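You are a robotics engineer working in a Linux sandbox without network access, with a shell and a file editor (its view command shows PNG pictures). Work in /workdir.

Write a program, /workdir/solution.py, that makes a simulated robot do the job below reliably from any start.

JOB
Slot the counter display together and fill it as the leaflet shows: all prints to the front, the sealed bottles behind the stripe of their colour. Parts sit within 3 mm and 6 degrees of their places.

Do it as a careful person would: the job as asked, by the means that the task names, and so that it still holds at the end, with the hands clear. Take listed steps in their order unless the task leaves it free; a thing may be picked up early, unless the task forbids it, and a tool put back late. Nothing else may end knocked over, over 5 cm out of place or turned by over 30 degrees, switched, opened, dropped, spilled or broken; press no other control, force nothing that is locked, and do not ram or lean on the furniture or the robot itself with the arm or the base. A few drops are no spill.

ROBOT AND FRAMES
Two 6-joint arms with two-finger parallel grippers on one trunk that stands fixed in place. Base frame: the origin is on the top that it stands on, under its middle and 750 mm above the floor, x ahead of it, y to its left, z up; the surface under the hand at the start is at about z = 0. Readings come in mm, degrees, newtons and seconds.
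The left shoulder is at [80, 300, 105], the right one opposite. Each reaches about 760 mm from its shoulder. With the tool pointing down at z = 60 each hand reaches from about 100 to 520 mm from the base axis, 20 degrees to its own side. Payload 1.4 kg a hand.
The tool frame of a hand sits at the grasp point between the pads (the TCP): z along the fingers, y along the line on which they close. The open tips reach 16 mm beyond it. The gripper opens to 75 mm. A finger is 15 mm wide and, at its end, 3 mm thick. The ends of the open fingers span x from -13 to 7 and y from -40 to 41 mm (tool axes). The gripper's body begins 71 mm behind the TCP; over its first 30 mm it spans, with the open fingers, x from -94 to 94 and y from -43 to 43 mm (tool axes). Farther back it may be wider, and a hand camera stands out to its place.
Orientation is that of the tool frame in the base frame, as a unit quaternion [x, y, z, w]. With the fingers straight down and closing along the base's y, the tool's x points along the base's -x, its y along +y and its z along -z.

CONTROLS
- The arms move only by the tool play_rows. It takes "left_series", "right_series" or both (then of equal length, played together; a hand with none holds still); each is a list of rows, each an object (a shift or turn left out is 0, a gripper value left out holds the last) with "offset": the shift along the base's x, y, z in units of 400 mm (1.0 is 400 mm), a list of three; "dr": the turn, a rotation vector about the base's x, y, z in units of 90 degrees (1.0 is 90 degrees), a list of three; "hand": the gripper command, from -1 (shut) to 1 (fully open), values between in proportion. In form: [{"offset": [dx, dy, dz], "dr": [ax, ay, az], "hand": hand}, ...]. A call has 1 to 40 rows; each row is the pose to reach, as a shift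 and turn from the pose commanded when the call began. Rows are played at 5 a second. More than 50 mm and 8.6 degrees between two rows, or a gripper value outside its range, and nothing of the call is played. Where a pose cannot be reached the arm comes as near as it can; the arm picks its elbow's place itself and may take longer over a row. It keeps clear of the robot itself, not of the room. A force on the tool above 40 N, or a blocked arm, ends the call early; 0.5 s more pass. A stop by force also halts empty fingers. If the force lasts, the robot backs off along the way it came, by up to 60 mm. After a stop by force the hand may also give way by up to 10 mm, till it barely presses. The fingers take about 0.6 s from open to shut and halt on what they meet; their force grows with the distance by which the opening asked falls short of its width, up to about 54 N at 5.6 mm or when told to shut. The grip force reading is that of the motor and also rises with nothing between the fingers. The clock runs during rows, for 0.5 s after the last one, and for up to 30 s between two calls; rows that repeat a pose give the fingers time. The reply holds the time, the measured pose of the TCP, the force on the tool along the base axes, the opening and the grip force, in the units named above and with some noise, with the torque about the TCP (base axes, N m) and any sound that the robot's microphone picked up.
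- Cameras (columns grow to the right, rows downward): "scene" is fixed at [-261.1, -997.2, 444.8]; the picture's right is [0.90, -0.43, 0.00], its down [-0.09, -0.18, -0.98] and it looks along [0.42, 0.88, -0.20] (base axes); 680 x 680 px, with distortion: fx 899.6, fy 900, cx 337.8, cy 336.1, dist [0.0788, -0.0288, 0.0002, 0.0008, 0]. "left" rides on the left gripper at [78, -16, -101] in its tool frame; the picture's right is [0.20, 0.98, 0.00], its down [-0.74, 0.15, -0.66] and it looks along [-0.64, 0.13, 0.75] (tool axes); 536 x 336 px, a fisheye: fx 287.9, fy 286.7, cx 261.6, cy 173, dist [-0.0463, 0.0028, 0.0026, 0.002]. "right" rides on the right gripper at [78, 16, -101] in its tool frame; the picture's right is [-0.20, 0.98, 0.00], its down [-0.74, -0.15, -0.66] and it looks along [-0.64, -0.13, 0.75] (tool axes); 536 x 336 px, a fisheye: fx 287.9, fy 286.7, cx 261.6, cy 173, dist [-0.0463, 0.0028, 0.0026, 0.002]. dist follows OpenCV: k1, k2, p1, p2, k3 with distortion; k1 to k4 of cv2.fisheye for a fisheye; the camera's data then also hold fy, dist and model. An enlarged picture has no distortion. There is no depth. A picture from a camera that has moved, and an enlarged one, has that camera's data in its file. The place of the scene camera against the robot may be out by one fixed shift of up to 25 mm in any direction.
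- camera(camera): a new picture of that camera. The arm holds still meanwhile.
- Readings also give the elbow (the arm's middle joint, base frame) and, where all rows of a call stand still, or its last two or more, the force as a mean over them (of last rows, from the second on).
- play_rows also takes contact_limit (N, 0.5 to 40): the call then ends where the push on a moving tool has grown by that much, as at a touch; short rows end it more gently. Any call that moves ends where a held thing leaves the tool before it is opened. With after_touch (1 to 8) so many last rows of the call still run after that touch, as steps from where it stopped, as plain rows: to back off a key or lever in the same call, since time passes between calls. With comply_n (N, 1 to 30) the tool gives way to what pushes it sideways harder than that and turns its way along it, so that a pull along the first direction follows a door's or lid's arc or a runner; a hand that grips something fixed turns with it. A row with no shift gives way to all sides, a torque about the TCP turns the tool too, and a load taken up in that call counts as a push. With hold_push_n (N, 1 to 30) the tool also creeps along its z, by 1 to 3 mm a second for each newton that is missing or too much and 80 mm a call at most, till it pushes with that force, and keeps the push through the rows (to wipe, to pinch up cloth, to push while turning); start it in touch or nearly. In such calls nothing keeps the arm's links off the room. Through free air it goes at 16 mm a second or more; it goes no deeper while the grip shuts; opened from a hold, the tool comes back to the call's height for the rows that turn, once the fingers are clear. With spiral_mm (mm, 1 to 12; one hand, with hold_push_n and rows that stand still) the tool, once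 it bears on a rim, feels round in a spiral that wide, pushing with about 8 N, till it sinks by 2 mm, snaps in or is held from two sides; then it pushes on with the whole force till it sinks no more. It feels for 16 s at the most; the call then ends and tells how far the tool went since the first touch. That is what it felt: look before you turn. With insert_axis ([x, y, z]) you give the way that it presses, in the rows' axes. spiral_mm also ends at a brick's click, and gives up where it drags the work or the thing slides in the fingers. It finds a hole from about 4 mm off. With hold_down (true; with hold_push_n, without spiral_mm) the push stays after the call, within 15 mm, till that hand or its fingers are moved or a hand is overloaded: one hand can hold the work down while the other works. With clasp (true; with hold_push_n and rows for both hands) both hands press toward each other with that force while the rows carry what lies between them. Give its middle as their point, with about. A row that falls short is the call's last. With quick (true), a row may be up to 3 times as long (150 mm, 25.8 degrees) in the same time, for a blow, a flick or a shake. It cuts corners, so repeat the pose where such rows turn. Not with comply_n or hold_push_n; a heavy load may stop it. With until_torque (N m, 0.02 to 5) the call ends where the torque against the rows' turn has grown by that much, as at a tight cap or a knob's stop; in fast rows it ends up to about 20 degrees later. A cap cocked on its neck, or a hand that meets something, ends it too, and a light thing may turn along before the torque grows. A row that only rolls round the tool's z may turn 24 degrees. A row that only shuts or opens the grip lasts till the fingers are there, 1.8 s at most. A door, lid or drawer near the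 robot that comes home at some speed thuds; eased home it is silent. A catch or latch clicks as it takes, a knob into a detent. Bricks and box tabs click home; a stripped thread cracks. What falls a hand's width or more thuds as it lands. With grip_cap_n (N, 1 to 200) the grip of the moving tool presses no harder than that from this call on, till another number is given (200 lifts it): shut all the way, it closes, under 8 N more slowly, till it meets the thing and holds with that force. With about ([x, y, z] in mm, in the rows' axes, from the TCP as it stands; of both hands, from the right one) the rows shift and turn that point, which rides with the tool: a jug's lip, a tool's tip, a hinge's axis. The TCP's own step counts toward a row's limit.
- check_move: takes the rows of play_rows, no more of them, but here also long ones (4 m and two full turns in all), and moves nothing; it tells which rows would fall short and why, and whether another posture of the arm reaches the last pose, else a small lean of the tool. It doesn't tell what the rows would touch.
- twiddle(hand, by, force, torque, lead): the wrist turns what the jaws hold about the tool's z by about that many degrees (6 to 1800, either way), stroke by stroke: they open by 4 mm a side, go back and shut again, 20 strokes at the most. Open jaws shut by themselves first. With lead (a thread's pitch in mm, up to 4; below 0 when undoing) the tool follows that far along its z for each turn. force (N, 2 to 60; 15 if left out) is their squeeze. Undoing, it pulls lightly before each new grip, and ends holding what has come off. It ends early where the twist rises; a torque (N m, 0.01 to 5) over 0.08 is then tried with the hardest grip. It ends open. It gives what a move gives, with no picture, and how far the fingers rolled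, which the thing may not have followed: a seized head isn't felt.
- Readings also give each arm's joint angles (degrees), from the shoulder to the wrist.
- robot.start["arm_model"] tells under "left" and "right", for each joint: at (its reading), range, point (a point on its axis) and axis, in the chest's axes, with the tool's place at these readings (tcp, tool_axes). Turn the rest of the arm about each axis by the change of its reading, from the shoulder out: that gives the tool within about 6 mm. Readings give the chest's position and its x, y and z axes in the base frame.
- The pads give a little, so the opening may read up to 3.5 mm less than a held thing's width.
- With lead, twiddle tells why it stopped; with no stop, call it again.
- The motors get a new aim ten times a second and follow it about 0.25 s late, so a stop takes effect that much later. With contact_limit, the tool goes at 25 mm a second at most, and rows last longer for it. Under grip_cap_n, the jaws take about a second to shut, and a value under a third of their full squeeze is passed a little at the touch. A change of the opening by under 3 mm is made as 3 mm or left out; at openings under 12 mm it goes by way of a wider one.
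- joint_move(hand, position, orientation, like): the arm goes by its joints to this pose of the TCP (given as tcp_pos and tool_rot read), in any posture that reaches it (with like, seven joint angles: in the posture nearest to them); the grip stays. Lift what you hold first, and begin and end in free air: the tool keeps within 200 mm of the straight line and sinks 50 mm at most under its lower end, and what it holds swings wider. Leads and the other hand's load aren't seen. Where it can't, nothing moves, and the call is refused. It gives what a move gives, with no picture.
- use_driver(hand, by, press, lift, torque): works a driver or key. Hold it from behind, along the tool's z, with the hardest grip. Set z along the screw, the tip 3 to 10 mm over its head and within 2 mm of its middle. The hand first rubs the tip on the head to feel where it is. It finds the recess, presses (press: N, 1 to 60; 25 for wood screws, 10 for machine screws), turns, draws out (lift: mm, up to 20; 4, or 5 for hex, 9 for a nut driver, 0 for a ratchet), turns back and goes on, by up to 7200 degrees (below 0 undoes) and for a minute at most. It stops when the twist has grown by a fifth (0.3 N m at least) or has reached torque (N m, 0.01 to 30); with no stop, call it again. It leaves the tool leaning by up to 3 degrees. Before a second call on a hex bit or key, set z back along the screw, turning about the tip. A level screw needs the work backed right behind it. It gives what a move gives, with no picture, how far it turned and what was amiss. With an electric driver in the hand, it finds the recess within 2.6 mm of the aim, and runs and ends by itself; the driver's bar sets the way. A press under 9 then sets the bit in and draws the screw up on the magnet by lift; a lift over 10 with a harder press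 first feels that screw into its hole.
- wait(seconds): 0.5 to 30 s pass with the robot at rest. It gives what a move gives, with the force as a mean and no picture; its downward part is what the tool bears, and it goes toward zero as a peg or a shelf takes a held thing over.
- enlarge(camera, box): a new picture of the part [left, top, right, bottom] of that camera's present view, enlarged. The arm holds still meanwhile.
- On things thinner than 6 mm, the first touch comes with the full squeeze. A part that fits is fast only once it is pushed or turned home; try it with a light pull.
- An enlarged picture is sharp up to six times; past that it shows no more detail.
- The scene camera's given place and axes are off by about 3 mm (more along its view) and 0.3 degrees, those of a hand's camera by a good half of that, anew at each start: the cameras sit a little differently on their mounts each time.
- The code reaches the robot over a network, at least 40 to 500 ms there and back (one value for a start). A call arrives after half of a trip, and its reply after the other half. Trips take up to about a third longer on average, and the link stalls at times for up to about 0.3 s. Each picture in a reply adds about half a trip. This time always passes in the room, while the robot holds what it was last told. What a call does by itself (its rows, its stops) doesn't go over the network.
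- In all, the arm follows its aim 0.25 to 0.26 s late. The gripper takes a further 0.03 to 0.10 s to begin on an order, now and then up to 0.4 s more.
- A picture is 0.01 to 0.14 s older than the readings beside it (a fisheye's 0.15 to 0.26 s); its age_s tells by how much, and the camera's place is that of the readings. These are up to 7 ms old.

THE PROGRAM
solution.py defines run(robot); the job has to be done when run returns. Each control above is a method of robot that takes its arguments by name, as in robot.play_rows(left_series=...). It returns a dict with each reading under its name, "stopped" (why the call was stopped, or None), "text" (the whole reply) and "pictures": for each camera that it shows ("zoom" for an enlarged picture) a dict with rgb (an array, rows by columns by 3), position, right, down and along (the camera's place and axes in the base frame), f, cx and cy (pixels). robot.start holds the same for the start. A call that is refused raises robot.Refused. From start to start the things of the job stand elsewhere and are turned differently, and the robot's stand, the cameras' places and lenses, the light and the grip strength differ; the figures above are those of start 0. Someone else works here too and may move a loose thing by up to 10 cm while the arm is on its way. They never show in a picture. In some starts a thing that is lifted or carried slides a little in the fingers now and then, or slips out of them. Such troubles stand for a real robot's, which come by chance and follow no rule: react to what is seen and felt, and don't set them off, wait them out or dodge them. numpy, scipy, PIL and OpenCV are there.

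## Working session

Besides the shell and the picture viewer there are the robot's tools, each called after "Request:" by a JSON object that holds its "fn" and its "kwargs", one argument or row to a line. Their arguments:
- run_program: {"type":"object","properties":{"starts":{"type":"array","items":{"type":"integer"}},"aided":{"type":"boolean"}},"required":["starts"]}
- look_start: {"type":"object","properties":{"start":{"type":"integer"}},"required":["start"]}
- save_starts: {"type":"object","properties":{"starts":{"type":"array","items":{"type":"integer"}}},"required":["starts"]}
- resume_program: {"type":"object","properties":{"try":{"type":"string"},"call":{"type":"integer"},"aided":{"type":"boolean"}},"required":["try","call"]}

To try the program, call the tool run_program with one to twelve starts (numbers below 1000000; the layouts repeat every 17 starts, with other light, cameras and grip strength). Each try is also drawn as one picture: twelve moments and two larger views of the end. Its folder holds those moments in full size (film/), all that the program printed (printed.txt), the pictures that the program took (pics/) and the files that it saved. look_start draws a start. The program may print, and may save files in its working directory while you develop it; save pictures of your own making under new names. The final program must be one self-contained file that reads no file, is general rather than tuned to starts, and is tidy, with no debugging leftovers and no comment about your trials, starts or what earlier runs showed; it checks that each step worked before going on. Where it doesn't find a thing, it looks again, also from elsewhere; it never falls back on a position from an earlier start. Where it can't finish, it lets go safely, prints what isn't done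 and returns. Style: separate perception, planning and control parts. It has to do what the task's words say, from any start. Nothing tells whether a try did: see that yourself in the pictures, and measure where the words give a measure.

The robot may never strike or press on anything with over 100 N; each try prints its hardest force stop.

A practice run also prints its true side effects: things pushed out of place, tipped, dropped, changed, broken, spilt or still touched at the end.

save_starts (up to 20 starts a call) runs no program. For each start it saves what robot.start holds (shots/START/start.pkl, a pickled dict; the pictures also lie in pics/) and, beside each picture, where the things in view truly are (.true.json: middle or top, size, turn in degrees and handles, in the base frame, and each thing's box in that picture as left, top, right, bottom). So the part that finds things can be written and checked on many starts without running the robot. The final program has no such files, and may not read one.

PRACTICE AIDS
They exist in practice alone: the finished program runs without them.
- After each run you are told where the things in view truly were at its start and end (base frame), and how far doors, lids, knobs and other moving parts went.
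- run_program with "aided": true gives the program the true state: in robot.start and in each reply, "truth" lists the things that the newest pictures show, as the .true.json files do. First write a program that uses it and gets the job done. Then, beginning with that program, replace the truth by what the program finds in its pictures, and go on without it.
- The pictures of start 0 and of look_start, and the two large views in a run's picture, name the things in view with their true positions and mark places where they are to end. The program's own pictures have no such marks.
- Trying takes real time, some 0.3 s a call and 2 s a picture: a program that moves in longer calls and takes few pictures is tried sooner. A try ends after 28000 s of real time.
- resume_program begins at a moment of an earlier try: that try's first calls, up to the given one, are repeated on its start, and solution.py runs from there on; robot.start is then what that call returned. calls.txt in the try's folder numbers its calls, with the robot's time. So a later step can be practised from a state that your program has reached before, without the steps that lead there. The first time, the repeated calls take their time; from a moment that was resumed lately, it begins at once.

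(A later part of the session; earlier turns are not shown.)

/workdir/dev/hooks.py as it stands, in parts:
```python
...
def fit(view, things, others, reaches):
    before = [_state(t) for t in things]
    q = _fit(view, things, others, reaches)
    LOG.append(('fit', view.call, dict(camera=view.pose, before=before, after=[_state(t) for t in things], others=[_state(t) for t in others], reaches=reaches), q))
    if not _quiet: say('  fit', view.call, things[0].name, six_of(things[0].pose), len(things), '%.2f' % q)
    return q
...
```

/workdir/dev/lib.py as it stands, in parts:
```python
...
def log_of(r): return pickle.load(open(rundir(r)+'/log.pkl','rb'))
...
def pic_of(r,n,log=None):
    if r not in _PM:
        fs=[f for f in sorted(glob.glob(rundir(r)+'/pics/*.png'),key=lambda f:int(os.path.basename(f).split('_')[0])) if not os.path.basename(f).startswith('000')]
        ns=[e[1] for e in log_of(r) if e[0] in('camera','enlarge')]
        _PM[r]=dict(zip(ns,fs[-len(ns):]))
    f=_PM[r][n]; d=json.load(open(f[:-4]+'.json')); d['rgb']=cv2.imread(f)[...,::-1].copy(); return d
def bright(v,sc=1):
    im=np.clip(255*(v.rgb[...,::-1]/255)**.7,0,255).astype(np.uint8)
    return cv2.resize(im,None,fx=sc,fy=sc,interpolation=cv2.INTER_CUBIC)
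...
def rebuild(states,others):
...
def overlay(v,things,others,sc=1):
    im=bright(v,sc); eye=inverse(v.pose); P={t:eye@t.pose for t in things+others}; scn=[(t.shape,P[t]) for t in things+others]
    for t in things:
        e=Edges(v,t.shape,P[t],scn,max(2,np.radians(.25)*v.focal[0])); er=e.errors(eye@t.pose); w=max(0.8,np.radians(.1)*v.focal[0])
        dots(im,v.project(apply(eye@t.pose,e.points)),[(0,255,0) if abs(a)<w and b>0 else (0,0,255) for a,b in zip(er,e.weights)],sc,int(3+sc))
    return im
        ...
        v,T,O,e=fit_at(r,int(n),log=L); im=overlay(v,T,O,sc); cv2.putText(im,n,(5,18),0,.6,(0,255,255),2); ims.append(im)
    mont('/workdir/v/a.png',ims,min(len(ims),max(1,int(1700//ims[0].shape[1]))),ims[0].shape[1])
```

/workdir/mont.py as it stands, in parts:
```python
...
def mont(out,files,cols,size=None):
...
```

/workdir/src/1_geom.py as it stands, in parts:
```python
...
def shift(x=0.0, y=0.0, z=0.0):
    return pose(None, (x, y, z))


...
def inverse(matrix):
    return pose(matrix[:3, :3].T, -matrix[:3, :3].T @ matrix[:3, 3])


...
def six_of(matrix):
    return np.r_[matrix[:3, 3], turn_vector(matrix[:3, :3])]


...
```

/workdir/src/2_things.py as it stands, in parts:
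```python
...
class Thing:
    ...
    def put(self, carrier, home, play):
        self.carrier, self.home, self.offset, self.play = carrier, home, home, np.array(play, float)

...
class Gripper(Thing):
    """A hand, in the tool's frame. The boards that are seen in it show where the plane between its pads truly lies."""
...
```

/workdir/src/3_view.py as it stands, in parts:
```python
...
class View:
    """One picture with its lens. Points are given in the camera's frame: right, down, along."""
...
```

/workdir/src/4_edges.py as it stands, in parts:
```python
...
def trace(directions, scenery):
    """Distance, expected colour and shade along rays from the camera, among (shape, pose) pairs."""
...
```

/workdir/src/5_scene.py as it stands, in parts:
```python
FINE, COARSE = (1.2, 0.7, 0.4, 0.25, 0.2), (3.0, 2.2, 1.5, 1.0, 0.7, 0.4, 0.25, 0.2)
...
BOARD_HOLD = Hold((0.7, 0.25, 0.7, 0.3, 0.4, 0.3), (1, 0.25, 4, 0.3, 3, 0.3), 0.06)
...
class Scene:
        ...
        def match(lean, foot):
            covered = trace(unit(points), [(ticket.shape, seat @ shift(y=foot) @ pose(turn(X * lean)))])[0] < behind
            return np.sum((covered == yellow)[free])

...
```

```bash
cd /workdir; sed -n 1105,1222p runs/032_start73/trace.txt | grep -v "^  fit\|plane" | cut -c1-210; grep -E "^(5[0-5][0-9]) " runs/032_start73/truth.txt | sed -E 's/^([0-9]+) .*(pt [^;]*).*/\1 \2/' | cut -c1-60 | grep pt
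```

```text
STEP 15 fit the price ticket call 495 t 824.0
  move 496 l [234.  38. 172.] miss [ 0.4 -0.1  1.8 -1.9 -1.2 -0. ] dq [-0.  -0.1 -0.3  0.2  0.   0. ] sag [ 0.  -0.2 -0.3  0.3 -0.1  0.1]
  move 497 l [233.  37. 106.] miss [-1.1 -1.4  2.8 -0.6 -0.2  0. ] dq [ 0.2 -0.5 -0.1 -0.  -0.1  0.3] sag [ 0.  -0.2 -0.3  0.3 -0.1  0.1]
  move 499 l [232.  37.  59.] miss [-0.6  0.2  0.9 -0.3 -0.2 -0. ] dq [ 0.1 -0.4  0.3 -0.2  0.   0. ] sag [ 0.  -0.2 -0.3  0.3 -0.1  0.1]
  move 501 l [233.  40.  47.] miss [-0.5 -0.1  2.   0.1  0.1 -0. ] dq [ 0.1 -0.1 -0.4  0.6  0.   0. ] sag [ 0.  -0.2 -0.3  0.3 -0.1  0.1]
  move 502 l [233.  40.  45.] miss [-0.8 -0.  -0.3  0.1  0.  -0.1] dq [ 0.1 -0.1  0.2 -0.1  0.   0.1] sag [-0.  -0.2 -0.1 -0.1 -0.1  0.1]
  grip 503 l 0.8 [ 0.9 -1.4  1.3]
  move 504 l [233.  41.  72.] miss [-0.   0.9 -1.   0.1  0.2 -0. ] dq [-0.1  0.   0.2 -0.1 -0.1 -0.1] sag [-0.  -0.2 -0.1 -0.1 -0.1  0.1]
  move 505 l [233.  72. 142.] miss [ 0.   0.8 -0.   0.1 -0.1  0.2] dq [-0.1 -0.2  0.2 -0.1  0.   0.1] sag [-0.  -0.2 -0.1 -0.1 -0.1  0.1]
  move 506 l [218. 242.  75.] miss [ 1.   0.5  0.1 -0.1 -0.1  0.3] dq [-0.4 -0.1  0.  -0.2 -0.  -0.1] sag [-0.  -0.2 -0.1 -0.1 -0.1  0.1]
  best_of 507 base 5 0.54 play 4 [-0.  0.  0. -0.  0. -0.]
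  best_of 507 pt 1 0.25 play 0.7 [ 0.   0.1  0.1  0.   0.  -0. ]
    at [-3.3 -2.  25.3 -3.3 -1.9 25.1] rot [4.8 0.2 0. ] hand [ 0.3 -0.1 36.5  0.1  0.1  0.2] F [-1.  -0.8  1.9]
  move 508 l [216. 240.  69.] miss [ 0.4  0.9 -0.4 -0.1 -0.1  0. ] dq [-0.3 -0.2  0.2 -0.1 -0.  -0.3] sag [-0.  -0.2 -0.1 -0.1 -0.1  0.1]
  best_of 509 pt 1 0.13 play 0.7 [ 0.   0.   0.1  0.   0.  -0. ]
  best_of 509 pt 8 0.40 play 1 [0.  0.1 5.7 0.  0.  0. ]
  best_of 509 pt 6 0.33 play 1 [-4.1  0.2  3.3  0.1  6.9  0. ]
    at [-2.2 -3.8 19.6 -2.2 -3.6 19.4] rot [4.2 0.2 0.2] hand [ 0.3 -0.1 36.5  0.1  0.1  0.2] F [2.1 0.4 1.1]
  move 510 l [221. 239.  61.] miss [ 0.8  0.7  0.4  0.1 -0.1  0.1] dq [-0.3 -0.  -0.1  0.   0.1 -0.2] sag [-0.  -0.2 -0.1 -0.1 -0.1  0.1]
  move 511 l [220. 239.  61.] miss [ 0.2  0.7  0.2 -0.1 -0.   0.1] dq [-0.3 -0.1  0.   0.  -0.1 -0.1] sag [ 0.1 -0.1 -0.  -0.1 -0.2  0.2]
  best_of 512 pt 1 0.08 play 0.7 [ 0. -0. -0. -0. -0.  0.]
  best_of 512 pt 8 0.41 play 1 [-0.4  0.2  4.9  0.  -0.3 -0. ]
    at [-1.3 -0.1 16.3 -1.3  0.1 16.6] rot [ 4.4 -0.3  0.2] hand [ 0.8 -0.2 31.7  0.1  0.5  0.2] F [ 2.4 -0.8  0.1]
  move 513 l [220. 238.  56.] miss [ 0.3 -0.5  0.3 -0.1  0.2 -0.1] dq [-0.1  0.1 -0.1  0.  -0.2 -0.1] sag [ 0.1 -0.1 -0.  -0.1 -0.2  0.2]
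  best_of 514 pt 1 0.37 play 0.7 [-0.   0.1  0.1 -0.   0.  -0. ]
  best_of 514 pt 8 0.38 play 1 [-0.2 -0.   5.8 -0.1  0.4 -0. ]
    at [ 0.2 -0.1 11.6  0.2 -0.  11.8] rot [ 4.2 -0.2  0. ] hand [ 0.8 -0.1 31.5  0.2  0.4  0.2] F [1.2 0.7 1.4]
  move 515 l [220. 238.  52.] miss [-0.4 -0.2  9.9 -0.3 -0.   0.1] dq [-0.1 -1.  -1.8  2.6 -0.3  0. ] sag [ 0.1 -0.1 -0.  -0.1 -0.2  0.2]
  best_of 516 pt 1 0.34 play 0.7 [-0.   0.1  0.2 -0.   0.  -0. ]
  best_of 516 pt 8 0.35 play 1 [-0.2  0.1  5.5 -0.   0.3 -0. ]
    at [ 0.  -0.2  8.3 -0.  -0.1  8.5] rot [ 4.6 -0.3  0.1] hand [ 0.8 -0.2 31.5  0.1  0.4  0.2] F [ 0.4  0.4 14.4]
  move 517 l [218. 239.  55.] miss [-1.9  0.8 -0.2  0.   0.4  0. ] dq [-0.  -0.1  0.1  0.4 -0.2  0. ] sag [ 0.1 -0.1 -0.  -0.1 -0.2  0.2]
  move 518 l [221. 237.  55.] miss [ 0.6 -0.8 -0.4 -0.2 -0.   0.1] dq [-0.1  0.2 -0.1 -0.2 -0.2  0. ] sag [ 0.1 -0.1 -0.1 -0.3 -0.1  0.2]
  move 519 l [221. 238.  55.] miss [ 0.7 -0.  -0.1  0.  -0.1  0.2] dq [-0.1  0.1 -0.1 -0.2  0.1  0.2] sag [ 0.2 -0.2 -0.1 -0.2  0.   0.2]
  best_of 520 pt 1 0.38 play 0.7 [ 0.   0.2  0.2  0.   0.  -0. ]
  best_of 520 pt 8 0.41 play 1 [0.  0.1 5.8 0.1 0.1 0. ]
    at [-0.1  0.8 10.7 -0.1  0.9 10.7] rot [4.6 0.  0.1] hand [ 0.8 -0.2 31.5  0.1  0.5  0.2] F [1.8 0.  0.3]
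  move 521 l [220. 239.  55.] miss [ 0.2  0.4 -0.7  0.2  0.1  0.1] dq [-0.1  0.3  0.  -0.1  0.   0. ] sag [ 0.2 -0.2 -0.1 -0.2  0.   0.2]
  move 522 l [221. 238.  57.] miss [ 0.8 -0.2  0.5 -0.2 -0.3 -0.1] dq [-0.1 -0.2  0.  -0.2 -0.  -0.1] sag [ 0.2 -0.3 -0.1 -0.1 -0.   0.2]
  move 523 l [220. 239.  56.] miss [ 0.2  0.2  0.4 -0.1 -0.2 -0. ] dq [-0.1 -0.2  0.  -0.  -0.  -0.2] sag [ 0.3 -0.2 -0.1 -0.   0.   0.3]
  best_of 524 pt 1 0.37 play 0.7 [ 0.   0.1  0.1 -0.   0.  -0. ]
  best_of 524 pt 8 0.40 play 1 [-0.1  0.   5.7 -0.   0.2  0. ]
    at [-0.5  0.2 11.9 -0.5  0.3 12. ] rot [ 4.7 -0.1  0.1] hand [ 0.8 -0.1 31.5  0.2  0.5  0.2] F [-1.1  0.7 -0.9]
  move 525 l [221. 238.  52.] miss [ 1.1 -0.8  9.8 -0.2 -0.6  0.4] dq [ 0.1 -1.  -1.7  2.1  0.2  0.5] sag [ 0.3 -0.2 -0.1 -0.   0.   0.3]
  best_of 526 pt 1 0.38 play 0.7 [-0.   0.2  0.1  0.1  0.  -0. ]
  best_of 526 pt 8 0.41 play 1 [0.2 0.1 5.5 0.1 0.  0. ]
    at [0.3 1.6 7.9 0.3 1.9 8.2] rot [ 5.2 -0.3  0.4] hand [ 0.8 -0.2 31.6  0.   0.5  0.2] F [ 1.2 -1.3 12. ]
  move 527 l [218. 239.  55.] miss [-1.  -0.1 -0.3 -0.   0.2  0. ] dq [ 0.1 -0.   0.1  0.1 -0.1  0.2] sag [ 0.3 -0.2 -0.1 -0.   0.   0.3]
  move 528 l [219. 239.  55.] miss [-0.4  0.  -0.3  0.1  0.1 -0.3] dq [ 0.1  0.   0.1  0.   0.  -0.1] sag [ 0.3 -0.2 -0.1 -0.1  0.1  0.2]
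  best_of 529 pt 1 0.37 play 0.7 [-0.   0.1  0.1 -0.   0.  -0. ]
  best_of 529 pt 8 0.37 play 1 [-0.1  0.   5.6 -0.   0.2  0. ]
    at [-1.2 -0.9 10.9 -1.2 -1.  10.8] rot [ 4.4  0.1 -0.1] hand [ 0.8 -0.2 31.5  0.2  0.5  0.2] F [-0.3  0.  -0.9]
  move 530 l [221. 238.  52.] miss [ 0.7 -0.6 10.  -0.2 -0.4 -0.1] dq [ 0.  -1.  -1.8  2.3 -0.  -0.2] sag [ 0.3 -0.2 -0.1 -0.1  0.1  0.2]
  best_of 531 pt 1 0.38 play 0.7 [-0.   0.2  0.2  0.   0.  -0. ]
  best_of 531 pt 8 0.40 play 1 [-0.1  0.1  5.8  0.   0.2 -0. ]
    at [0.2 1.2 8.3 0.2 1.1 8.6] rot [ 4.9 -0.3 -0.1] hand [ 0.8 -0.2 31.5  0.1  0.4  0.2] F [-0.6 -0.7 12.9]
  move 532 l [217. 240.  55.] miss [-1.9  1.6 -0.6  0.4  0.6 -0.2] dq [-0.1  0.1  0.1  0.4 -0.  -0.2] sag [ 0.3 -0.2 -0.1 -0.1  0.1  0.2]
  move 533 l [220. 238.  55.] miss [ 1.2 -0.5  0.1 -0.2 -0.3 -0. ] dq [-0.1 -0.1  0.  -0.3  0.  -0.1] sag [ 0.3 -0.2 -0.2 -0.3  0.1  0.3]
  move 534 l [219. 239.  55.] miss [ 0.2  0.1  0.  -0.1 -0.1  0.1] dq [-0.1 -0.1  0.  -0.1  0.   0.1] sag [ 0.3 -0.2 -0.2 -0.2  0.1  0.4]
  best_of 535 pt 1 0.37 play 0.7 [-0.   0.1  0.1 -0.   0.  -0. ]
  best_of 535 pt 8 0.37 play 1 [-0.2  0.   5.6 -0.1  0.3 -0. ]
    at [-0.9 -0.7 10.8 -0.9 -0.5 10.8] rot [ 4.6 -0.1  0.2] hand [ 0.8 -0.1 31.6  0.2  0.5  0.2] F [-0.9  3.2 -2.1]
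  move 536 l [221. 237.  52.] miss [ 1.3 -1.5  9.2 -0.4 -0.6  0.2] dq [ 0.1 -0.9 -1.7  1.9  0.   0.3] sag [ 0.3 -0.2 -0.2 -0.2  0.1  0.4]
  best_of 537 pt 1 0.36 play 0.7 [-0.   0.2  0.1  0.1 -0.  -0. ]
  best_of 537 pt 8 0.38 play 1 [ 0.1  0.1  5.3  0.1 -0.1  0. ]
    at [0.5 1.6 7.9 0.5 1.9 8.2] rot [ 5.2 -0.4  0.3] hand [ 0.8 -0.2 31.6  0.   0.5  0.2] F [-1.3 -0.8 10.5]
  move 538 l [218. 239.  55.] miss [-0.5  0.3 -0.3  0.2 -0.1  0.2] dq [ 0.1  0.   0.1 -0.   0.2  0.3] sag [ 0.3 -0.2 -0.2 -0.2  0.1  0.4]
  best_of 539 pt 1 0.37 play 0.7 [-0.   0.1  0.2 -0.   0.  -0. ]
  best_of 539 pt 8 0.37 play 1 [-0.   0.1  5.5  0.   0.1  0. ]
    at [-1.8 -1.7 10.8 -1.8 -1.4 10.6] rot [4.4 0.2 0.3] hand [ 0.8 -0.2 31.5  0.1  0.5  0.2] F [ 0.6  0.9 -2.2]
  move 540 l [220. 238.  57.] miss [ 0.8 -0.4  0.6 -0.1 -0.3  0.1] dq [ 0.   0.  -0.2 -0.1  0.1  0.2] sag [ 0.3 -0.2 -0.2 -0.2  0.1  0.4]
  move 541 l [220. 238.  57.] miss [ 0.6 -0.4  0.7 -0.1 -0.3  0.2] dq [ 0.1 -0.1 -0.1 -0.1  0.1  0.2] sag [ 0.3 -0.2 -0.1 -0.1  0.   0.2]
  move 542 l [220. 237.  57.] miss [ 0.5 -0.6  0.5  0.  -0.2 -0.1] dq [ 0.2 -0.  -0.1 -0.1  0.1  0.1] sag [ 0.3 -0.2 -0.1 -0.1 -0.   0.1]
  best_of 543 pt 1 0.39 play 0.7 [ 0.1  0.2  0.2  0.   0.  -0. ]
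  best_of 543 pt 8 0.40 play 1 [-0.3  0.1  6.1  0.  -0.4  0. ]
    at [-0.1  0.5 12.4 -0.1  0.5 12.4] rot [ 4.7 -0.1 -0. ] hand [ 0.8 -0.2 31.5  0.1  0.4  0.2] F [-0.5  0.2  0.6]
  move 544 l [218. 238.  55.] miss [-0.4  0.2 -0.3  0.1  0.   0.1] dq [0.1 0.  0.1 0.  0.1 0.1] sag [ 0.3 -0.2 -0.1 -0.1 -0.   0.1]
  best_of 545 pt 1 0.37 play 0.7 [-0.   0.1  0.1 -0.   0.  -0. ]
  best_of 545 pt 8 0.37 play 1 [-0.3 -0.   6.  -0.  -0.4  0. ]
    at [-1.2 -1.1 11.1 -1.2 -1.1 11. ] rot [ 4.4  0.1 -0. ] hand [ 0.8 -0.2 31.5  0.1  0.5  0.2] F [ 0.9 -0.2  0.9]
  move 546 l [220. 237.  53.] miss [ 0.3 -0.8 10.3 -0.1 -0.2 -0.2] dq [ 0.2 -0.8 -1.9  2.5  0.1  0. ] sag [ 0.3 -0.2 -0.1 -0.1 -0.   0.1]
  best_of 547 pt 1 0.38 play 0.7 [ 0.   0.1  0.2 -0.1  0.  -0. ]
  best_of 547 pt 8 0.37 play 1 [-0.2 -0.   5.8 -0.1  0.3 -0. ]
    at [-0.2  0.4  8.5 -0.2  0.4  8.5] rot [ 4.7 -0.  -0. ] hand [ 0.8 -0.2 31.5  0.2  0.4  0.2] F [ 0.9  0.2 13.9]
  move 548 l [218. 239.  55.] miss [-1.3  0.8 -0.6  0.3  0.3 -0.3] dq [ 0.1 -0.   0.2  0.2  0.  -0.2] sag [ 0.3 -0.2 -0.1 -0.1 -0.   0.1]
  move 549 l [220. 237.  55.] miss [ 0.9 -1.   0.1 -0.1 -0.3  0. ] dq [ 0.2 -0.1  0.  -0.3  0.1  0.2] sag [ 0.2 -0.1 -0.2 -0.2 -0.1  0.2]
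  move 550 l [219. 239.  55.] miss [-0.4  0.8 -0.1  0.   0.1  0. ] dq [-0.1 -0.1  0.1  0.1 -0.  -0.1] sag [ 0.1 -0.1 -0.2  0.  -0.1  0.1]
  best_of 551 pt 1 0.37 play 0.7 [-0.   0.1  0.2 -0.   0.  -0. ]
  best_of 551 pt 8 0.37 play 1 [-0.1  0.   5.6 -0.   0.2 -0. ]
    at [-0.9 -1.1 10.8 -0.9 -1.  10.8] rot [4.5 0.  0. ] hand [ 0.8 -0.2 31.5  0.2  0.5  0.2] F [-1.8 -1.5 -0.7]
  move 552 l [220. 238.  52.] miss [ 0.7 -0.8  9.9 -0.2 -0.3  0.1] dq [ 0.1 -0.9 -1.8  2.3  0.   0.1] sag [ 0.1 -0.1 -0.2  0.  -0.1  0.1]
  best_of 553 pt 1 0.37 play 0.7 [-0.   0.1  0.2 -0.1  0.  -0. ]
  best_of 553 pt 8 0.38 play 1 [-0.2 -0.   5.8 -0.1  0.3 -0. ]
    at [0.2 0.7 8.3 0.2 0.7 8.5] rot [ 4.8 -0.2  0.1] hand [ 0.8 -0.2 31.5  0.2  0.4  0.2] F [-1.9 -0.8 13.1]
  move 554 l [221. 239.  67.] miss [ 1.1  0.5 -0.5  0.1  0.2  0.1] dq [-0.4  0.3 -0.1 -0.1 -0.1 -0.4] sag [ 0.1 -0.1 -0.2  0.  -0.1  0.1]
  TROUBLE 554 Trouble('it does not enter its slot')
STEP 15 fit the price ticket call 554 t 899.9
  move 555 l [216. 237.  71.] miss [ 0.5 -1.3  1.1 -0.5 -0.4 -0.2] dq [ 0.2 -0.5 -0.  -0.2 -0.1  0. ] sag [ 0.1 -0.1 -0.2  0.  -0.1  0.1]
500 pt 233,40,24 y-90.0 t3
501 pt 233,40,24 y-90.0 t3
502 pt 233,40,24 y-90.0 t3
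503 pt 232,40,24 y-90.0 t0
504 pt 233,40,51 y-90.0 t0
505 pt 231,71,122 y-90.0 t0
506 pt 218,240,57 y-90.0 t5
507 pt 218,240,57 y-90.0 t5
508 pt 217,239,52 y-90.0 t4
509 pt 217,239,52 y-90.0 t4
510 pt 222,238,44 y-90.0 t5
511 pt 221,238,44 y-90.0 t5
512 pt 221,238,44 y-90.0 t5
513 pt 221,236,39 y-90.0 t5
514 pt 221,236,39 y-90.0 t5
515 pt 221,236,36 y-90.0 t5
516 pt 221,236,36 y-90.0 t5
517 pt 219,238,38 y-90.0 t4
518 pt 222,236,38 y-90.0 t5
519 pt 222,236,38 y-90.0 t5
520 pt 222,236,38 y-90.0 t5
521 pt 221,237,38 y-90.0 t5
522 pt 222,236,39 y-90.0 t5
523 pt 221,237,39 y-90.0 t5
524 pt 221,237,39 y-90.0 t5
525 pt 223,236,35 y-89.0 t5
526 pt 223,236,35 y-89.0 t5
527 pt 220,238,38 y-90.0 t4
528 pt 220,237,38 y-90.0 t5
529 pt 220,237,38 y-90.0 t5
530 pt 222,236,36 y-90.0 t5
531 pt 222,236,36 y-90.0 t5
532 pt 218,239,37 y-90.0 t4
533 pt 221,237,38 y-90.0 t5
534 pt 221,237,38 y-90.0 t5
535 pt 221,237,38 y-90.0 t5
536 pt 223,236,35 y-89.0 t5
537 pt 223,236,35 y-89.0 t5
538 pt 220,238,38 y-89.0 t5
539 pt 220,238,38 y-89.0 t5
540 pt 222,237,39 y-90.0 t5
541 pt 221,236,40 y-90.0 t5
542 pt 221,236,39 y-90.0 t5
543 pt 221,236,39 y-90.0 t5
544 pt 220,237,38 y-90.0 t5
545 pt 220,237,38 y-90.0 t5
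546 pt 221,237,36 y-90.0 t5
547 pt 221,237,36 y-90.0 t5
548 pt 219,238,37 y-90.0 t4
549 pt 221,236,38 y-90.0 t5
550 pt 220,237,38 y-90.0 t5
551 pt 220,237,38 y-90.0 t5
552 pt 222,236,36 y-90.0 t5
553 pt 222,236,36 y-90.0 t5
554 pt 222,237,49 y-90.0 t5
555 pt 217,235,54 y-90.0 t5
556 pt 217,235,54 y-90.0 t5
557 pt 218,236,48 y-90.0 t5
558 pt 218,236,48 y-90.0 t5
559 pt 222,237,39 y-90.0 t5
```

```bash
cd /workdir; sed -n 906,934p runs/032_start86/trace.txt | cut -c1-220; grep -n "bottles \[" runs/032_start86/trace.txt | head -3; python3 dev/ev.py 032_start86 200 440 mb | head -30
```

```text
STEP 13 put in bottle 6 of 6 call 411 t 615.8
  move 412 l [335. 361. 176.] miss [ 0.4  0.6  1.2  0.3 -0.4 -0. ] dq [-0.  -0.3  0.  -0.2  0.1 -0.1] sag [-0.  -0.1 -0.4  0.1  0.  -0. ]
  move 414 l [373. 350. 172.] miss [-1.  -0.4  1.5 -0.1 -0.3 -0.3] dq [-0.1 -0.3 -0.   0.1 -0.2 -0.3] sag [-0.  -0.1 -0.4  0.1  0.  -0. ]
  move 416 l [231. 361. 187.] miss [-0.3 -0.4  2.2  0.9 -1.7  0. ] dq [ 0.4  0.1 -0.6  0.6  0.4  0.5] sag [-0.  -0.1 -0.4  0.1  0.  -0. ]
    spots 1 l0.28(331,278) l0.22(283,288) m0.15(283,490)
    spots 36 l0.30(353,250 h120) l0.27(328,280 h-39) l0.27(173,320 h-19) l0.26(223,305 h170) l0.24(388,240 h149) l0.22(548,215 h0) l0.21(318,245 h30) l0.20(378,285 h-150) l0.20(353,215 h49)
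  bottles []
  move 418 l [334. 362. 177.] miss [-0.   1.4  2.5  0.1 -0.4  0.5] dq [-0.3 -0.2 -0.3  0.1  0.1  0.2] sag [-0.  -0.1 -0.4  0.1  0.  -0. ]
  move 420 l [375. 350. 172.] miss [ 0.3 -0.   1.5 -0.2 -0.  -0.1] dq [-0.1  0.1 -0.5  0.4 -0.2 -0.2] sag [-0.  -0.1 -0.4  0.1  0.  -0. ]
  move 422 l [232. 362. 187.] miss [ 1.   0.6  1.9  1.2 -1.9 -0.1] dq [ 0.4  0.1 -0.6  0.2  0.6  0.4] sag [-0.  -0.1 -0.4  0.1  0.  -0. ]
    spots 1 l0.27(331,278) l0.22(293,293) m0.14(283,490)
    spots 36 l0.31(353,250 h110) l0.27(173,320 h-19) l0.26(308,300 h-29) l0.25(223,305 h170) l0.24(548,210 h10) l0.22(348,285 h170) l0.22(388,245 h160) l0.22(563,245 h-60) l0.20(278,515 h80)
  bottles []
  move 424 l [417. 257. 179.] miss [ 3.5 -3.1  3.7 -0.2 -0.6  0.2] dq [ 0.4  0.5 -1.5  0.5  0.1  0.7] sag [-0.  -0.1 -0.4  0.1  0.  -0. ]
  move 426 l [424. 411. 178.] miss [-0.3  0.9  3.4  0.3 -0.2  0.3] dq [-0.  -0.1 -0.6  0.4  0.3  0.2] sag [-0.  -0.1 -0.4  0.1  0.  -0. ]
  move 428 l [317. 461. 177.] miss [ 1.7  0.1  1.6 -0.  -0.2  0.1] dq [ 0.1  0.2 -0.6  0.2 -0.1  0.2] sag [-0.  -0.1 -0.4  0.1  0.  -0. ]
  move 430 l [204. 372. 178.] miss [-0.6  1.1  2.6  0.7 -1.6 -0.4] dq [-0.2  0.  -0.6  0.4  0.2 -0.3] sag [-0.  -0.1 -0.4  0.1  0.  -0. ]
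    spots 1 
    spots 36 l0.18(548,230 h-10) l0.15(263,450 h40) m0.13(568,635 h-49) l0.13(303,450 h140) l0.13(278,485 h-80)
  bottles []
  move 432 l [414. 261. 176.] miss [ 0.2  0.6  1.4 -0.1 -0.1  0.1] dq [-0.1 -0.  -0.2  0.1  0.   0. ] sag [-0.  -0.1 -0.4  0.1  0.  -0. ]
  move 434 l [426. 410. 176.] miss [ 1.   0.1  1.   0.1 -0.4  0.3] dq [ 0.1 -0.1 -0.  -0.2  0.2  0.3] sag [-0.  -0.1 -0.4  0.1  0.  -0. ]
  move 436 l [316. 460. 177.] miss [ 1.3 -1.1  2.3  0.1 -0.1 -0.3] dq [ 0.4  0.1 -0.6  0.3  0.1  0. ] sag [-0.  -0.1 -0.4  0.1  0.  -0. ]
  move 438 l [206. 373. 178.] miss [ 1.5  1.3  3.   0.6 -1.7 -0.3] dq [ 0.   0.4 -0.9  0.3  0.1  0.1] sag [-0.  -0.1 -0.4  0.1  0.  -0. ]
    spots 1 
    spots 36 l0.16(258,455 h30) l0.15(548,225 h0) l0.13(303,450 h140) l0.13(278,520 h70) m0.13(568,635 h-39)
  bottles []
  TROUBLE 439 Trouble('no bottle is found that can be taken')
STEP 13 put in bottle 6 of 6 call 439 t 705.8
473:  bottles [('lemon', [324.0, 412.0, 73.0]), ('rose', [399.0, 405.0, 73.0]), ('rose', [349.0, 485.0, 73.0]), ('mint', [409.0, 325.0, 73.0]), ('lemon', [417.0, 482.0, 73.0])]
912:  bottles []
918:  bottles []
```

```bash
cd /workdir; sed -n 1105,1222p runs/032_start73/trace.txt | grep "fit.*base\|best_of.*base" | head -12; grep calibrated runs/032_start73/trace.txt; grep "^516 " runs/032_start73/truth.txt; cat > dev/t83.py <<'EOF'
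from lib import *
# overlay of the frame and a held part, as best fitted
r=sys.argv[1]; L=log_of(r); ims=[]
for n in map(int,sys.argv[2:]):
    es=[e for e in L if e[0]=='fit' and e[1]==n]
    v=View(pic_of(r,n)); v.pose=es[0][2]['camera']; im=None
    eb=[e for e in es if e[2]['after'][0]['name']=='base']; esg=[e for e in es if e[2]['after'][0]['name']!='base']
    T=[];O=None
    if eb: e=max(eb,key=lambda e:e[3]); T,O=rebuild(e[2]['after'],e[2]['others'])
    if esg:
        e=max(esg,key=lambda e:e[3]); S,O2=rebuild(e[2]['after'],e[2]['others']); T=T+S; O=[o for o in (O or O2) if o.name!=S[0].name]
    im=overlay(v,T,O,800/v.width); cv2.putText(im,str(n),(5,18),0,.6,(0,255,255),2); ims.append(im)
mont('/workdir/v/a.png',ims,2,800)
EOF
cd dev; OMP_NUM_THREADS=1 python3 t83.py 032_start73 507 509 514 516
```

```text
  fit 507 base [293.6 240.3   0.3   0.2   0.3   0.5] 8 0.53
  best_of 507 base 5 0.54 play 4 [-0.  0.  0. -0.  0. -0.]
  fit 509 base [293.8 239.1   0.9  -0.1  -0.    0.3] 8 0.62
  fit 512 base [293.7 239.3   1.1  -0.1  -0.1   0.3] 8 0.62
  fit 514 base [293.8 239.5   1.1  -0.1  -0.1   0.3] 8 0.63
  fit 516 base [293.6 239.4   0.6  -0.1  -0.1   0.3] 8 0.62
  fit 520 base [293.7 239.9   1.4  -0.1  -0.2   0.5] 8 0.64
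  fit 524 base [293.7 239.9   1.   -0.1  -0.1   0.4] 8 0.63
  fit 526 base [293.5 239.9   0.7  -0.1  -0.1   0.4] 8 0.63
  fit 529 base [294.  239.1   1.2  -0.1  -0.1   0.3] 8 0.62
  fit 531 base [293.5 239.2   0.5  -0.1  -0.1   0.3] 8 0.63
  fit 535 base [293.8 239.3   1.3  -0.1  -0.1   0.3] 8 0.61
  calibrated [-0.  -0.4  0.2 -0.1  1.6 -1.5 -0.   0.2  0.1 -0.1  0.   0.1 -0.9  0.  -0.1 -0.   0.   0.   0.4] [294.3 239.    0.    0.    0.    0.1] [355.   40.4   0.    0.    0.    0.2]
  calibrated [ 0.3 -0.1  1.   1.4  1.9 -2.8  0.  -0.   0.4  0.2  1.2 -0.4  0.6 -0.1  0.  -0.1 -0.5 -2.8 -1.2] [293.9 240.   -0.4   0.4   0.1   0.3] [355.   40.4   0.    0.    0.    0.2]
516 pt 221,236,36 y-90.0 t5; sd 293,217,37 y0.0 t0; sd 293,262,37 y0.0 t0; ld 293,240,37 y-90.0 t0; sfb 248,240,38 y-90.0 t0; ssb 294,309,55 y0.0 t0; ssb 293,172,55 y0.0 t0; tsb 340,240,105 y-90.0 t1; sls 272,285,80 y-1.0 t0; sms 271,241,80 y0.0 t0; srs 272,195,80 y180.0 t0; sls 316,285,80 y179.0 t0; sms 314,240,80 y-180.0 t0; srs 316,194,80 y-180.0 t0; db 283,240,26 y-90.0 t0; dc 472,-277,112 y-70.0 t0
```

View /workdir/v/a.png

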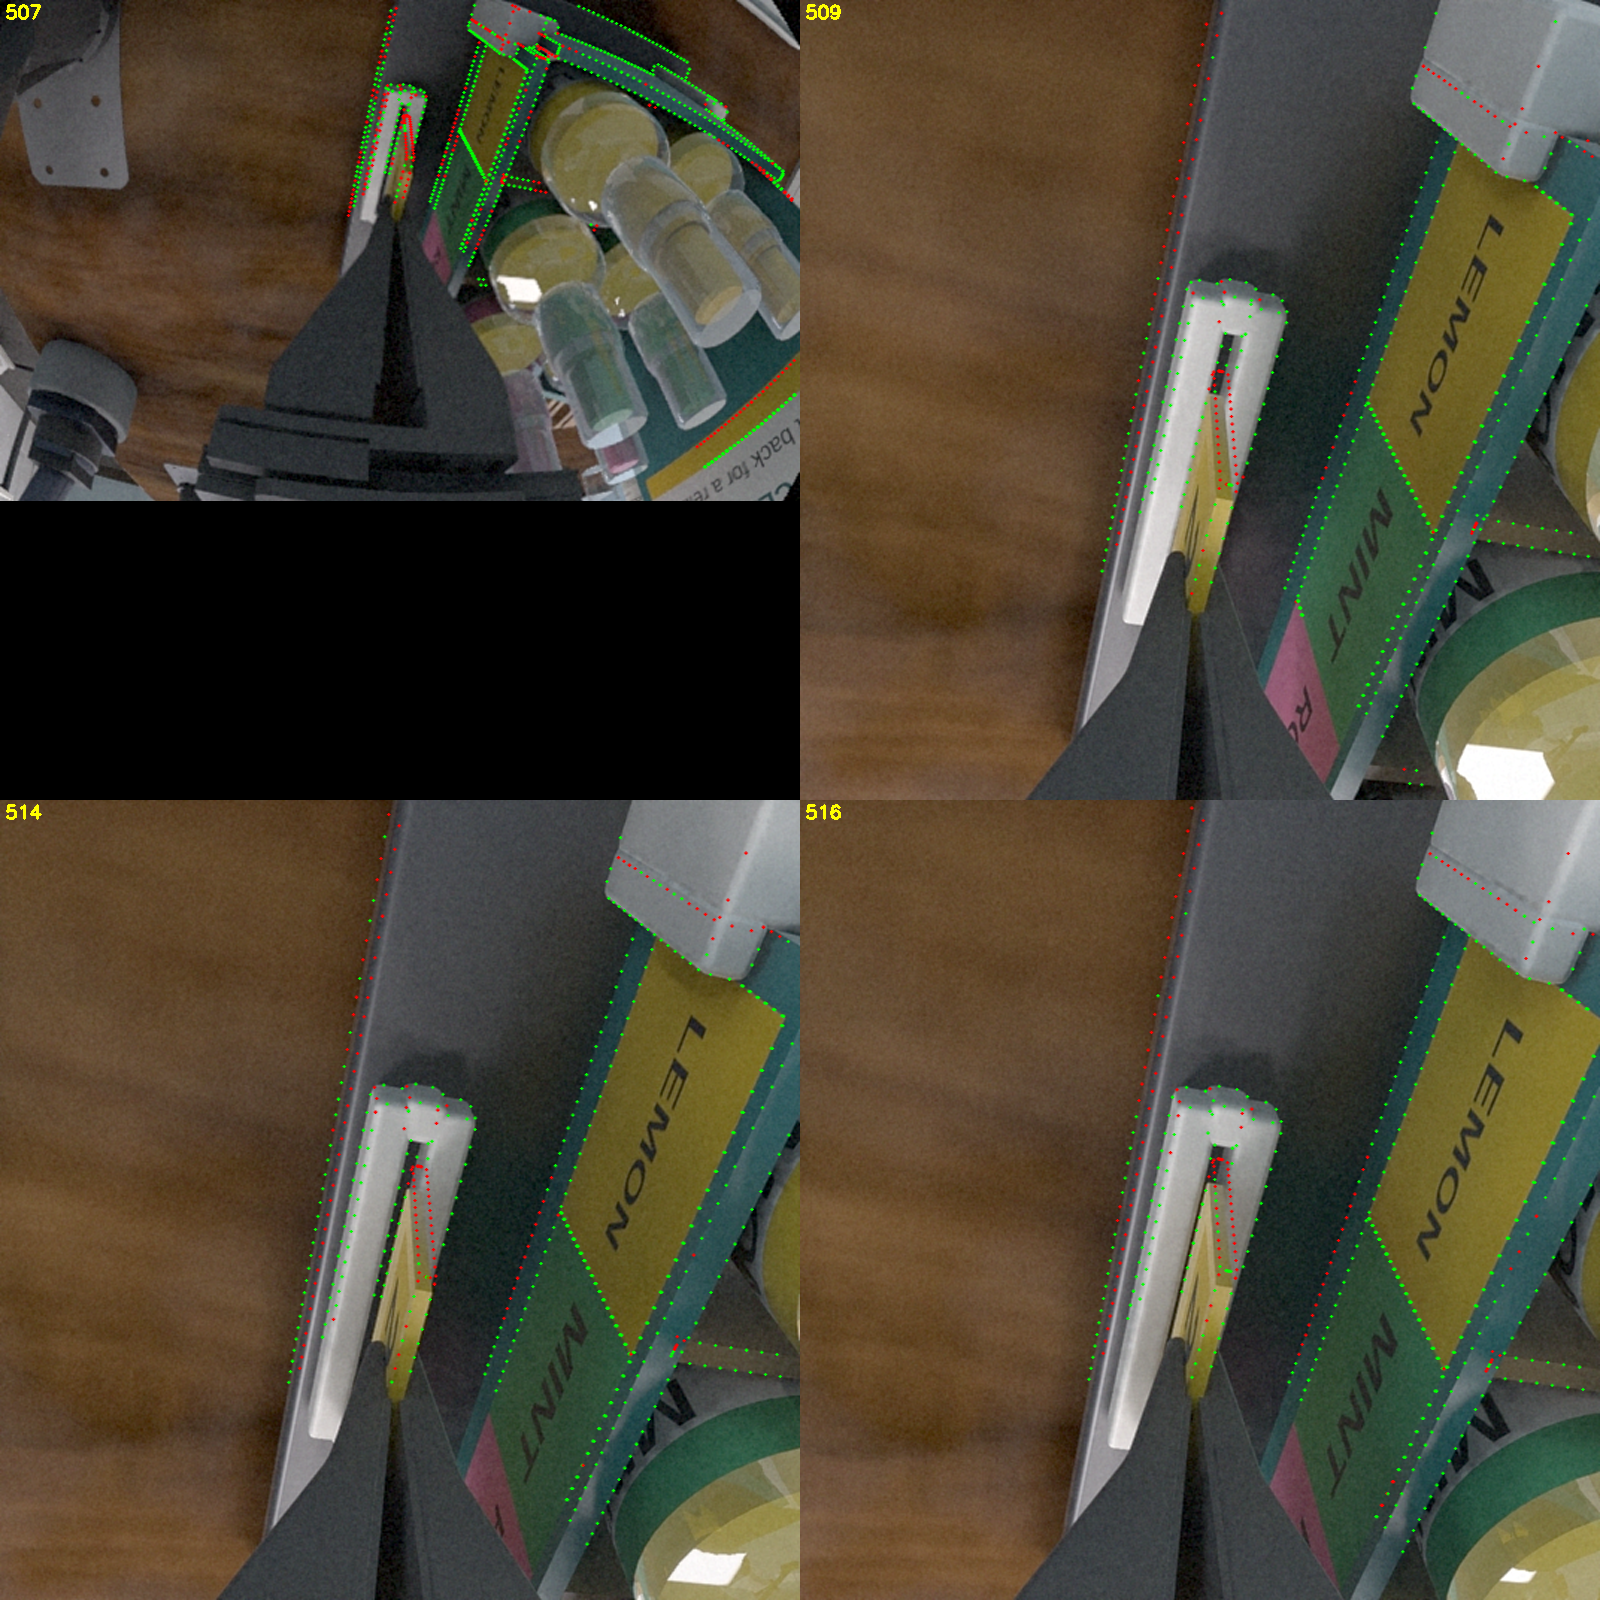

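```bash
cd /workdir; cat > dev/t84.py <<'EOF'
import re,glob,sys,numpy as np,collections
A=collections.defaultdict(list)
for d in sorted(sum((glob.glob('/workdir/runs/%s_*'%p) for p in sys.argv[1:]),[])):
    q=collections.defaultdict(dict)
    for l in open(d+'/trace.txt'):
        m=re.match(r'  best_of (\d+) (\S+) (\d+) (\S+) play (\S+)',l)
        if m and m.group(2) in('lsb','rsb','ld','lsd','rsd','fb','pt') and m.group(5) in('0.7','1'):
            q[m.group(2)].setdefault(m.group(1),[]).append(float(m.group(4)))
    for k,v in q.items():
        x=[max(a) for a in v.values() if len(a)>1]
        if x: A[k].append((round(float(np.median(x)),2),min(x),d[-11:]))
for k,v in A.items(): v.sort(); print(k,'median',v[len(v)//2][0],v[:6])
EOF
python3 dev/t84.py 029 030 032; cat dev/t76.py
```

```text
lsb median 0.65 [(0.51, 0.47, '029_start63'), (0.54, 0.52, '030_start78'), (0.56, 0.51, '032_start85'), (0.56, 0.52, '032_start73'), (0.57, 0.56, '032_start92'), (0.58, 0.53, '029_start71')]
rsb median 0.68 [(0.54, 0.41, '029_start61'), (0.55, 0.36, '032_start93'), (0.55, 0.43, '030_start78'), (0.57, 0.43, '030_start74'), (0.58, 0.37, '032_start92'), (0.58, 0.49, '032_start85')]
ld median 0.24 [(0.17, 0.15, '032_start83'), (0.17, 0.16, '032_start93'), (0.18, 0.15, '029_start71'), (0.18, 0.15, '032_start85'), (0.18, 0.16, '032_start90'), (0.18, 0.17, '030_start74')]
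lsd median 0.46 [(0.31, 0.2, '032_start85'), (0.35, 0.3, '030_start74'), (0.36, 0.27, '032_start83'), (0.36, 0.33, '030_start78'), (0.37, 0.33, '032_start90'), (0.38, 0.32, '029_start63')]
rsd median 0.43 [(0.25, 0.2, '032_start85'), (0.32, 0.26, '029_start60'), (0.33, 0.26, '032_start92'), (0.35, 0.31, '032_start90'), (0.35, 0.33, '029_start71'), (0.36, 0.31, '029_start70')]
fb median 0.64 [(0.58, 0.57, '029_start63'), (0.58, 0.58, '029_start71'), (0.6, 0.58, '032_start83'), (0.61, 0.54, '030_start81'), (0.61, 0.58, '032_start93'), (0.61, 0.59, '029_start64')]
pt median 0.66 [(0.38, 0.35, '032_start73'), (0.6, 0.58, '032_start92'), (0.6, 0.6, '030_start74'), (0.61, 0.57, '032_start90'), (0.61, 0.58, '032_start83'), (0.62, 0.58, '029_start71')]
from lib import *
tot=0
for d in sorted(glob.glob('/workdir/runs/%s_start*'%sys.argv[1])):
    r=d.split('/')[-1]; L=log_of(r); by={}
    for e in L:
        if e[0]=='fit' and e[2]['before'][0]['carrier']=='gripper' and 'bottle' not in e[2]['before'][0]['name'] and e[2]['before'][0]['name']!='sign': by.setdefault(e[1],[]).append(e)
    out=[]
    for n,es in by.items():
        if len(es)<8: continue
        v=View(pic_of(r,n)); v.pose=es[0][2]['camera']
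        T,O=rebuild(es[1][2]['before'],es[1][2]['others']); t=T[0]; taken=t.offset.copy()
        hand=Gripper(); hand.offset=t.carrier.offset
        t.put(hand,slid(taken,[(8,1)])[0],BOARD_HOLD.slid); q=fit(v,[t],O,FINE); tot+=1
        a=es[0][3]; b=max(e[3] for e in es[1:8])
        if q>max(a+.06,.4,b): out.append('%d %s a%.2f b%.2f q%.2f'%(n,t.name[:9],a,b,q))
    print(r,out,flush=True)
print(tot)
```

```bash
cd /workdir; cat > dev/t85.py <<'EOF'
from lib import *
tot=0
for d in sorted(sum((glob.glob('/workdir/runs/%s*'%p) for p in sys.argv[1:]),[])):
    r=d.split('/')[-1]; L=log_of(r); by={}
    for e in L:
        if e[0]=='fit' and e[2]['before'][0]['carrier']=='gripper' and 'bottle' not in e[2]['before'][0]['name'] and e[2]['before'][0]['name']!='sign': by.setdefault(e[1],[]).append(e)
    out=[]
    for n,es in list(by.items())[::2]:
        if len(es)<8: continue
        a=es[0][3]; b=max(e[3] for e in es[1:])
        if max(a,b)>.6: continue
        v=View(pic_of(r,n)); v.pose=es[0][2]['camera']
        T,O=rebuild(es[1][2]['before'],es[1][2]['others']); t=T[0]; taken=t.offset.copy()
        hand=Gripper(); hand.offset=t.carrier.offset; fits=[]
        for x in (-4,4):
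            for z in (-4,0,4):
                t.put(hand,taken@shift(x,0,z),BOARD_HOLD.slid); fits.append((fit(v,[t],O,FINE),six_of(inverse(taken)@t.offset)))
        q,s=max(fits,key=lambda p:p[0]); tot+=1
        if q>max(a+.06,.4,b): out.append('\n    %d %s a%.2f b%.2f q%.2f %s'%(n,t.name[:13],a,b,q,s.round(1)))
    print(r,''.join(out),flush=True)
print(tot)
EOF
cd dev; (OMP_NUM_THREADS=1 timeout 550 python3 t85.py 032 > /tmp/a.txt &  OMP_NUM_THREADS=1 timeout 550 python3 t85.py 030 > /tmp/b.txt; wait); cat /tmp/a.txt /tmp/b.txt
```

```text
032_start73 
    512 price ticket a0.08 b0.41 q0.54 [ 3.1  0.3  3.   0.1  0.4 -0.1]
    516 price ticket a0.34 b0.35 q0.53 [ 3.4  0.1  5.3  0.   0.6 -0. ]
    524 price ticket a0.37 b0.40 q0.52 [ 3.4  0.   5.5 -0.1  0.6 -0. ]
    529 price ticket a0.37 b0.37 q0.60 [ 4.9  0.3  2.9  0.2 -1.7 -0. ]
    535 price ticket a0.37 b0.37 q0.51 [ 3.2  0.3  2.6  0.1  0.5 -0. ]
    539 price ticket a0.37 b0.37 q0.54 [ 3.2  0.3  3.   0.1  0.4 -0.1]
    545 price ticket a0.37 b0.37 q0.53 [ 3.5  0.   5.4 -0.   0.6 -0. ]
    551 price ticket a0.37 b0.37 q0.55 [ 3.4  0.   5.4 -0.   0.6 -0. ]
    560 price ticket a0.41 b0.41 q0.52 [ 3.2  0.3  2.9  0.2  0.4 -0.1]
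    565 price ticket a0.39 b0.38 q0.51 [ 3.4 -0.   5.6 -0.1  0.7 -0. ]
    571 price ticket a0.39 b0.43 q0.53 [ 3.1  0.3  2.9  0.1  0.5 -0.1]
    576 price ticket a0.37 b0.41 q0.49 [ 3.6  0.1  5.4  0.1  0.4 -0. ]
    580 price ticket a0.37 b0.38 q0.51 [ 3.4 -0.   5.5 -0.1  0.7 -0. ]
    586 price ticket a0.35 b0.36 q0.49 [ 3.2  0.3  2.5  0.1  0.5 -0.1]
    592 price ticket a0.34 b0.35 q0.46 [ 3.4  0.3  2.4  0.2  0.4 -0. ]
    596 price ticket a0.37 b0.38 q0.50 [ 3.4 -0.   5.6 -0.1  0.8 -0. ]
    602 price ticket a0.37 b0.37 q0.52 [ 3.5 -0.   5.5 -0.1  0.7 -0. ]
    612 price ticket a0.36 b0.37 q0.52 [ 3.3  0.3  2.6  0.1  0.4 -0.1]
    618 price ticket a0.38 b0.40 q0.51 [ 3.3  0.3  2.7  0.1  0.4 -0.1]
    624 price ticket a0.37 b0.38 q0.51 [ 3.6 -0.   5.6 -0.1  0.5 -0. ]
    630 price ticket a0.38 b0.38 q0.53 [ 3.5 -0.   5.6 -0.1  0.5 -0. ]
    636 price ticket a0.37 b0.37 q0.52 [ 3.6  0.   5.4 -0.1  0.4 -0. ]
    641 price ticket a0.37 b0.37 q0.52 [ 3.6  0.   5.4 -0.   0.4 -0. ]
    645 price ticket a0.36 b0.38 q0.52 [ 3.6  0.   5.4 -0.   0.4 -0. ]
032_start83 
032_start84 
032_start85 
032_start86 
032_start87 
032_start88 
032_start89 
032_start90 
032_start91 
032_start92 
032_start93 
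206
030_start67 
030_start72 
030_start73 
030_start74 
030_start75 
030_start76 
030_start77 
030_start78 
030_start79 
030_start80 
030_start81 
030_start82 
157
```

```bash
cd /workdir; cat src/4b_bottles.py | sed -n 1,60p; cat > dev/t86.py <<'EOF'
from lib import *
r=sys.argv[1]; ims=[]
for n in map(int,sys.argv[2:]):
    v=View(pic_of(r,n)); im=bright(v,1.5); cv2.putText(im,str(n),(5,18),0,.6,(0,255,255),2); ims.append(im)
mont('/workdir/v/a.png',ims,2,804)
EOF
cd dev; python3 t86.py 032_start86 413 415 417 425 427 429 431
```

```text
def hues(colours):
    """Two numbers for a colour whatever its brightness: red against green, and yellow against blue."""
    colours = np.asarray(colours, np.float32)
    return colours @ np.float32([[1, 0.5], [-1, 0.5], [0, -1]]) / (colours.mean(axis=-1, keepdims=True) + 3)


def bottle_likeness(view, white, places, axis):
    """For each kind: how much the picture looks like such a bottle with its foot at each place. And how much shows."""
    toward = unit(np.cross(axis, np.cross(view.pose[:3, 3] - places, axis)))[:, None]
    eye, picture = inverse(view.pose), hues(view.smooth * np.float32(150 / white))
    hidden = np.zeros(picture.shape[:2], np.uint8)
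    for solid in view.hand.shape.solids:
        corners = apply(eye @ view.hand.pose, solid.corners)
        points = np.linspace(corners[:, None] + 0 * corners, corners[None] + 0 * corners[:, None], 6).reshape(-1, 3)
        cv2.fillConvexPoly(hidden, cv2.convexHull(view.project(points[points[:, 2] > 5]).astype(np.int32)), 1)

    def sight(radius, heights, angles):
        angle, height = np.reshape(np.meshgrid(np.radians(angles), heights), (2, -1, 1))
        out = np.cos(angle) * toward + np.sin(angle) * np.cross(axis, toward)
        points = apply(eye, places[:, None] + radius * out + height * axis)
        pixels = view.project(points)
        return view.sample(pixels, picture), view.shows(points) & (view.sample(pixels, hidden) == 0)

    def match(part, colour, spread):
        return np.mean(part[1] * np.exp(-0.5 * np.sum((part[0] - hues(colour)) ** 2, axis=-1) / spread ** 2), axis=1)

    button, collar = sight(6.5, (102, 109, 115), (-50, 0, 50, 180)), sight(10.5, (79, 85, 91), (-45, 0, 45))
    band, paper = (sight(LABEL_RADIUS, heights, (-50, -25, 0, 25, 50)) for heights in ((47, 51), (30, 39)))
    body = sight(18, (60,), (-70, -35, 0, 35, 70))
    shown = np.mean([part[1].mean(axis=1) for part in (button, collar, band, paper)], axis=0)
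    plain = match(paper, (100, 100, 100), 0.12) * (0.5 + 0.5 * match(body, LIQUID, 0.25))
    likeness = {}
    for kind, (stripe, cap) in BOTTLE_COLOURS.items():
        sprayer = (match(button, cap, 0.11) + match(collar, cap, 0.13)) / 2
        likeness[kind] = 0.4 * sprayer + 0.6 * (sprayer * match(band, stripe, 0.18) * plain) ** (1 / 2)
    return likeness, shown


# How well the pictures show a bottle, its kind, the place on the table under its waist, and its pose from there.
Spot = namedtuple("Spot", "score kind place attitude")
LYING = [lying(heading) for heading in range(0, 360, 10)]


def spot_bottles(views, white, attitudes, xs, ys):
    """The spots where the pictures show a bottle in one of the attitudes, the likeliest first."""
    step = 2.5 if len(attitudes) == 1 else 5.0
    grid = np.mgrid[xs[0]:xs[1]:step, ys[0]:ys[1]:step, 0:1][..., 0]
    peaks, spots = [], []
    for attitude in attitudes:
        places = grid.reshape(3, -1).T + attitude[:3, 3]
        found = [bottle_likeness(view, white, places, attitude[:3, 2]) for view in views]
        shown = np.maximum(sum(shown for _, shown in found), 0.5 + 0.35 * len(views))
        for kind in BOTTLE_COLOURS:
            score = sum(likeness[kind] for likeness, _ in found) / shown
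            score = cv2.GaussianBlur(score.reshape(grid.shape[1:]).astype(np.float32), (0, 0), 1.75 / step)
            for i, j in np.argwhere((score == cv2.dilate(score, np.ones((9, 9)))) & (score > 0.12)):
                peaks.append(Spot(score[i, j], kind, grid[:, i, j], attitude))
    for peak in sorted(peaks, key=lambda peak: -peak.score):
```

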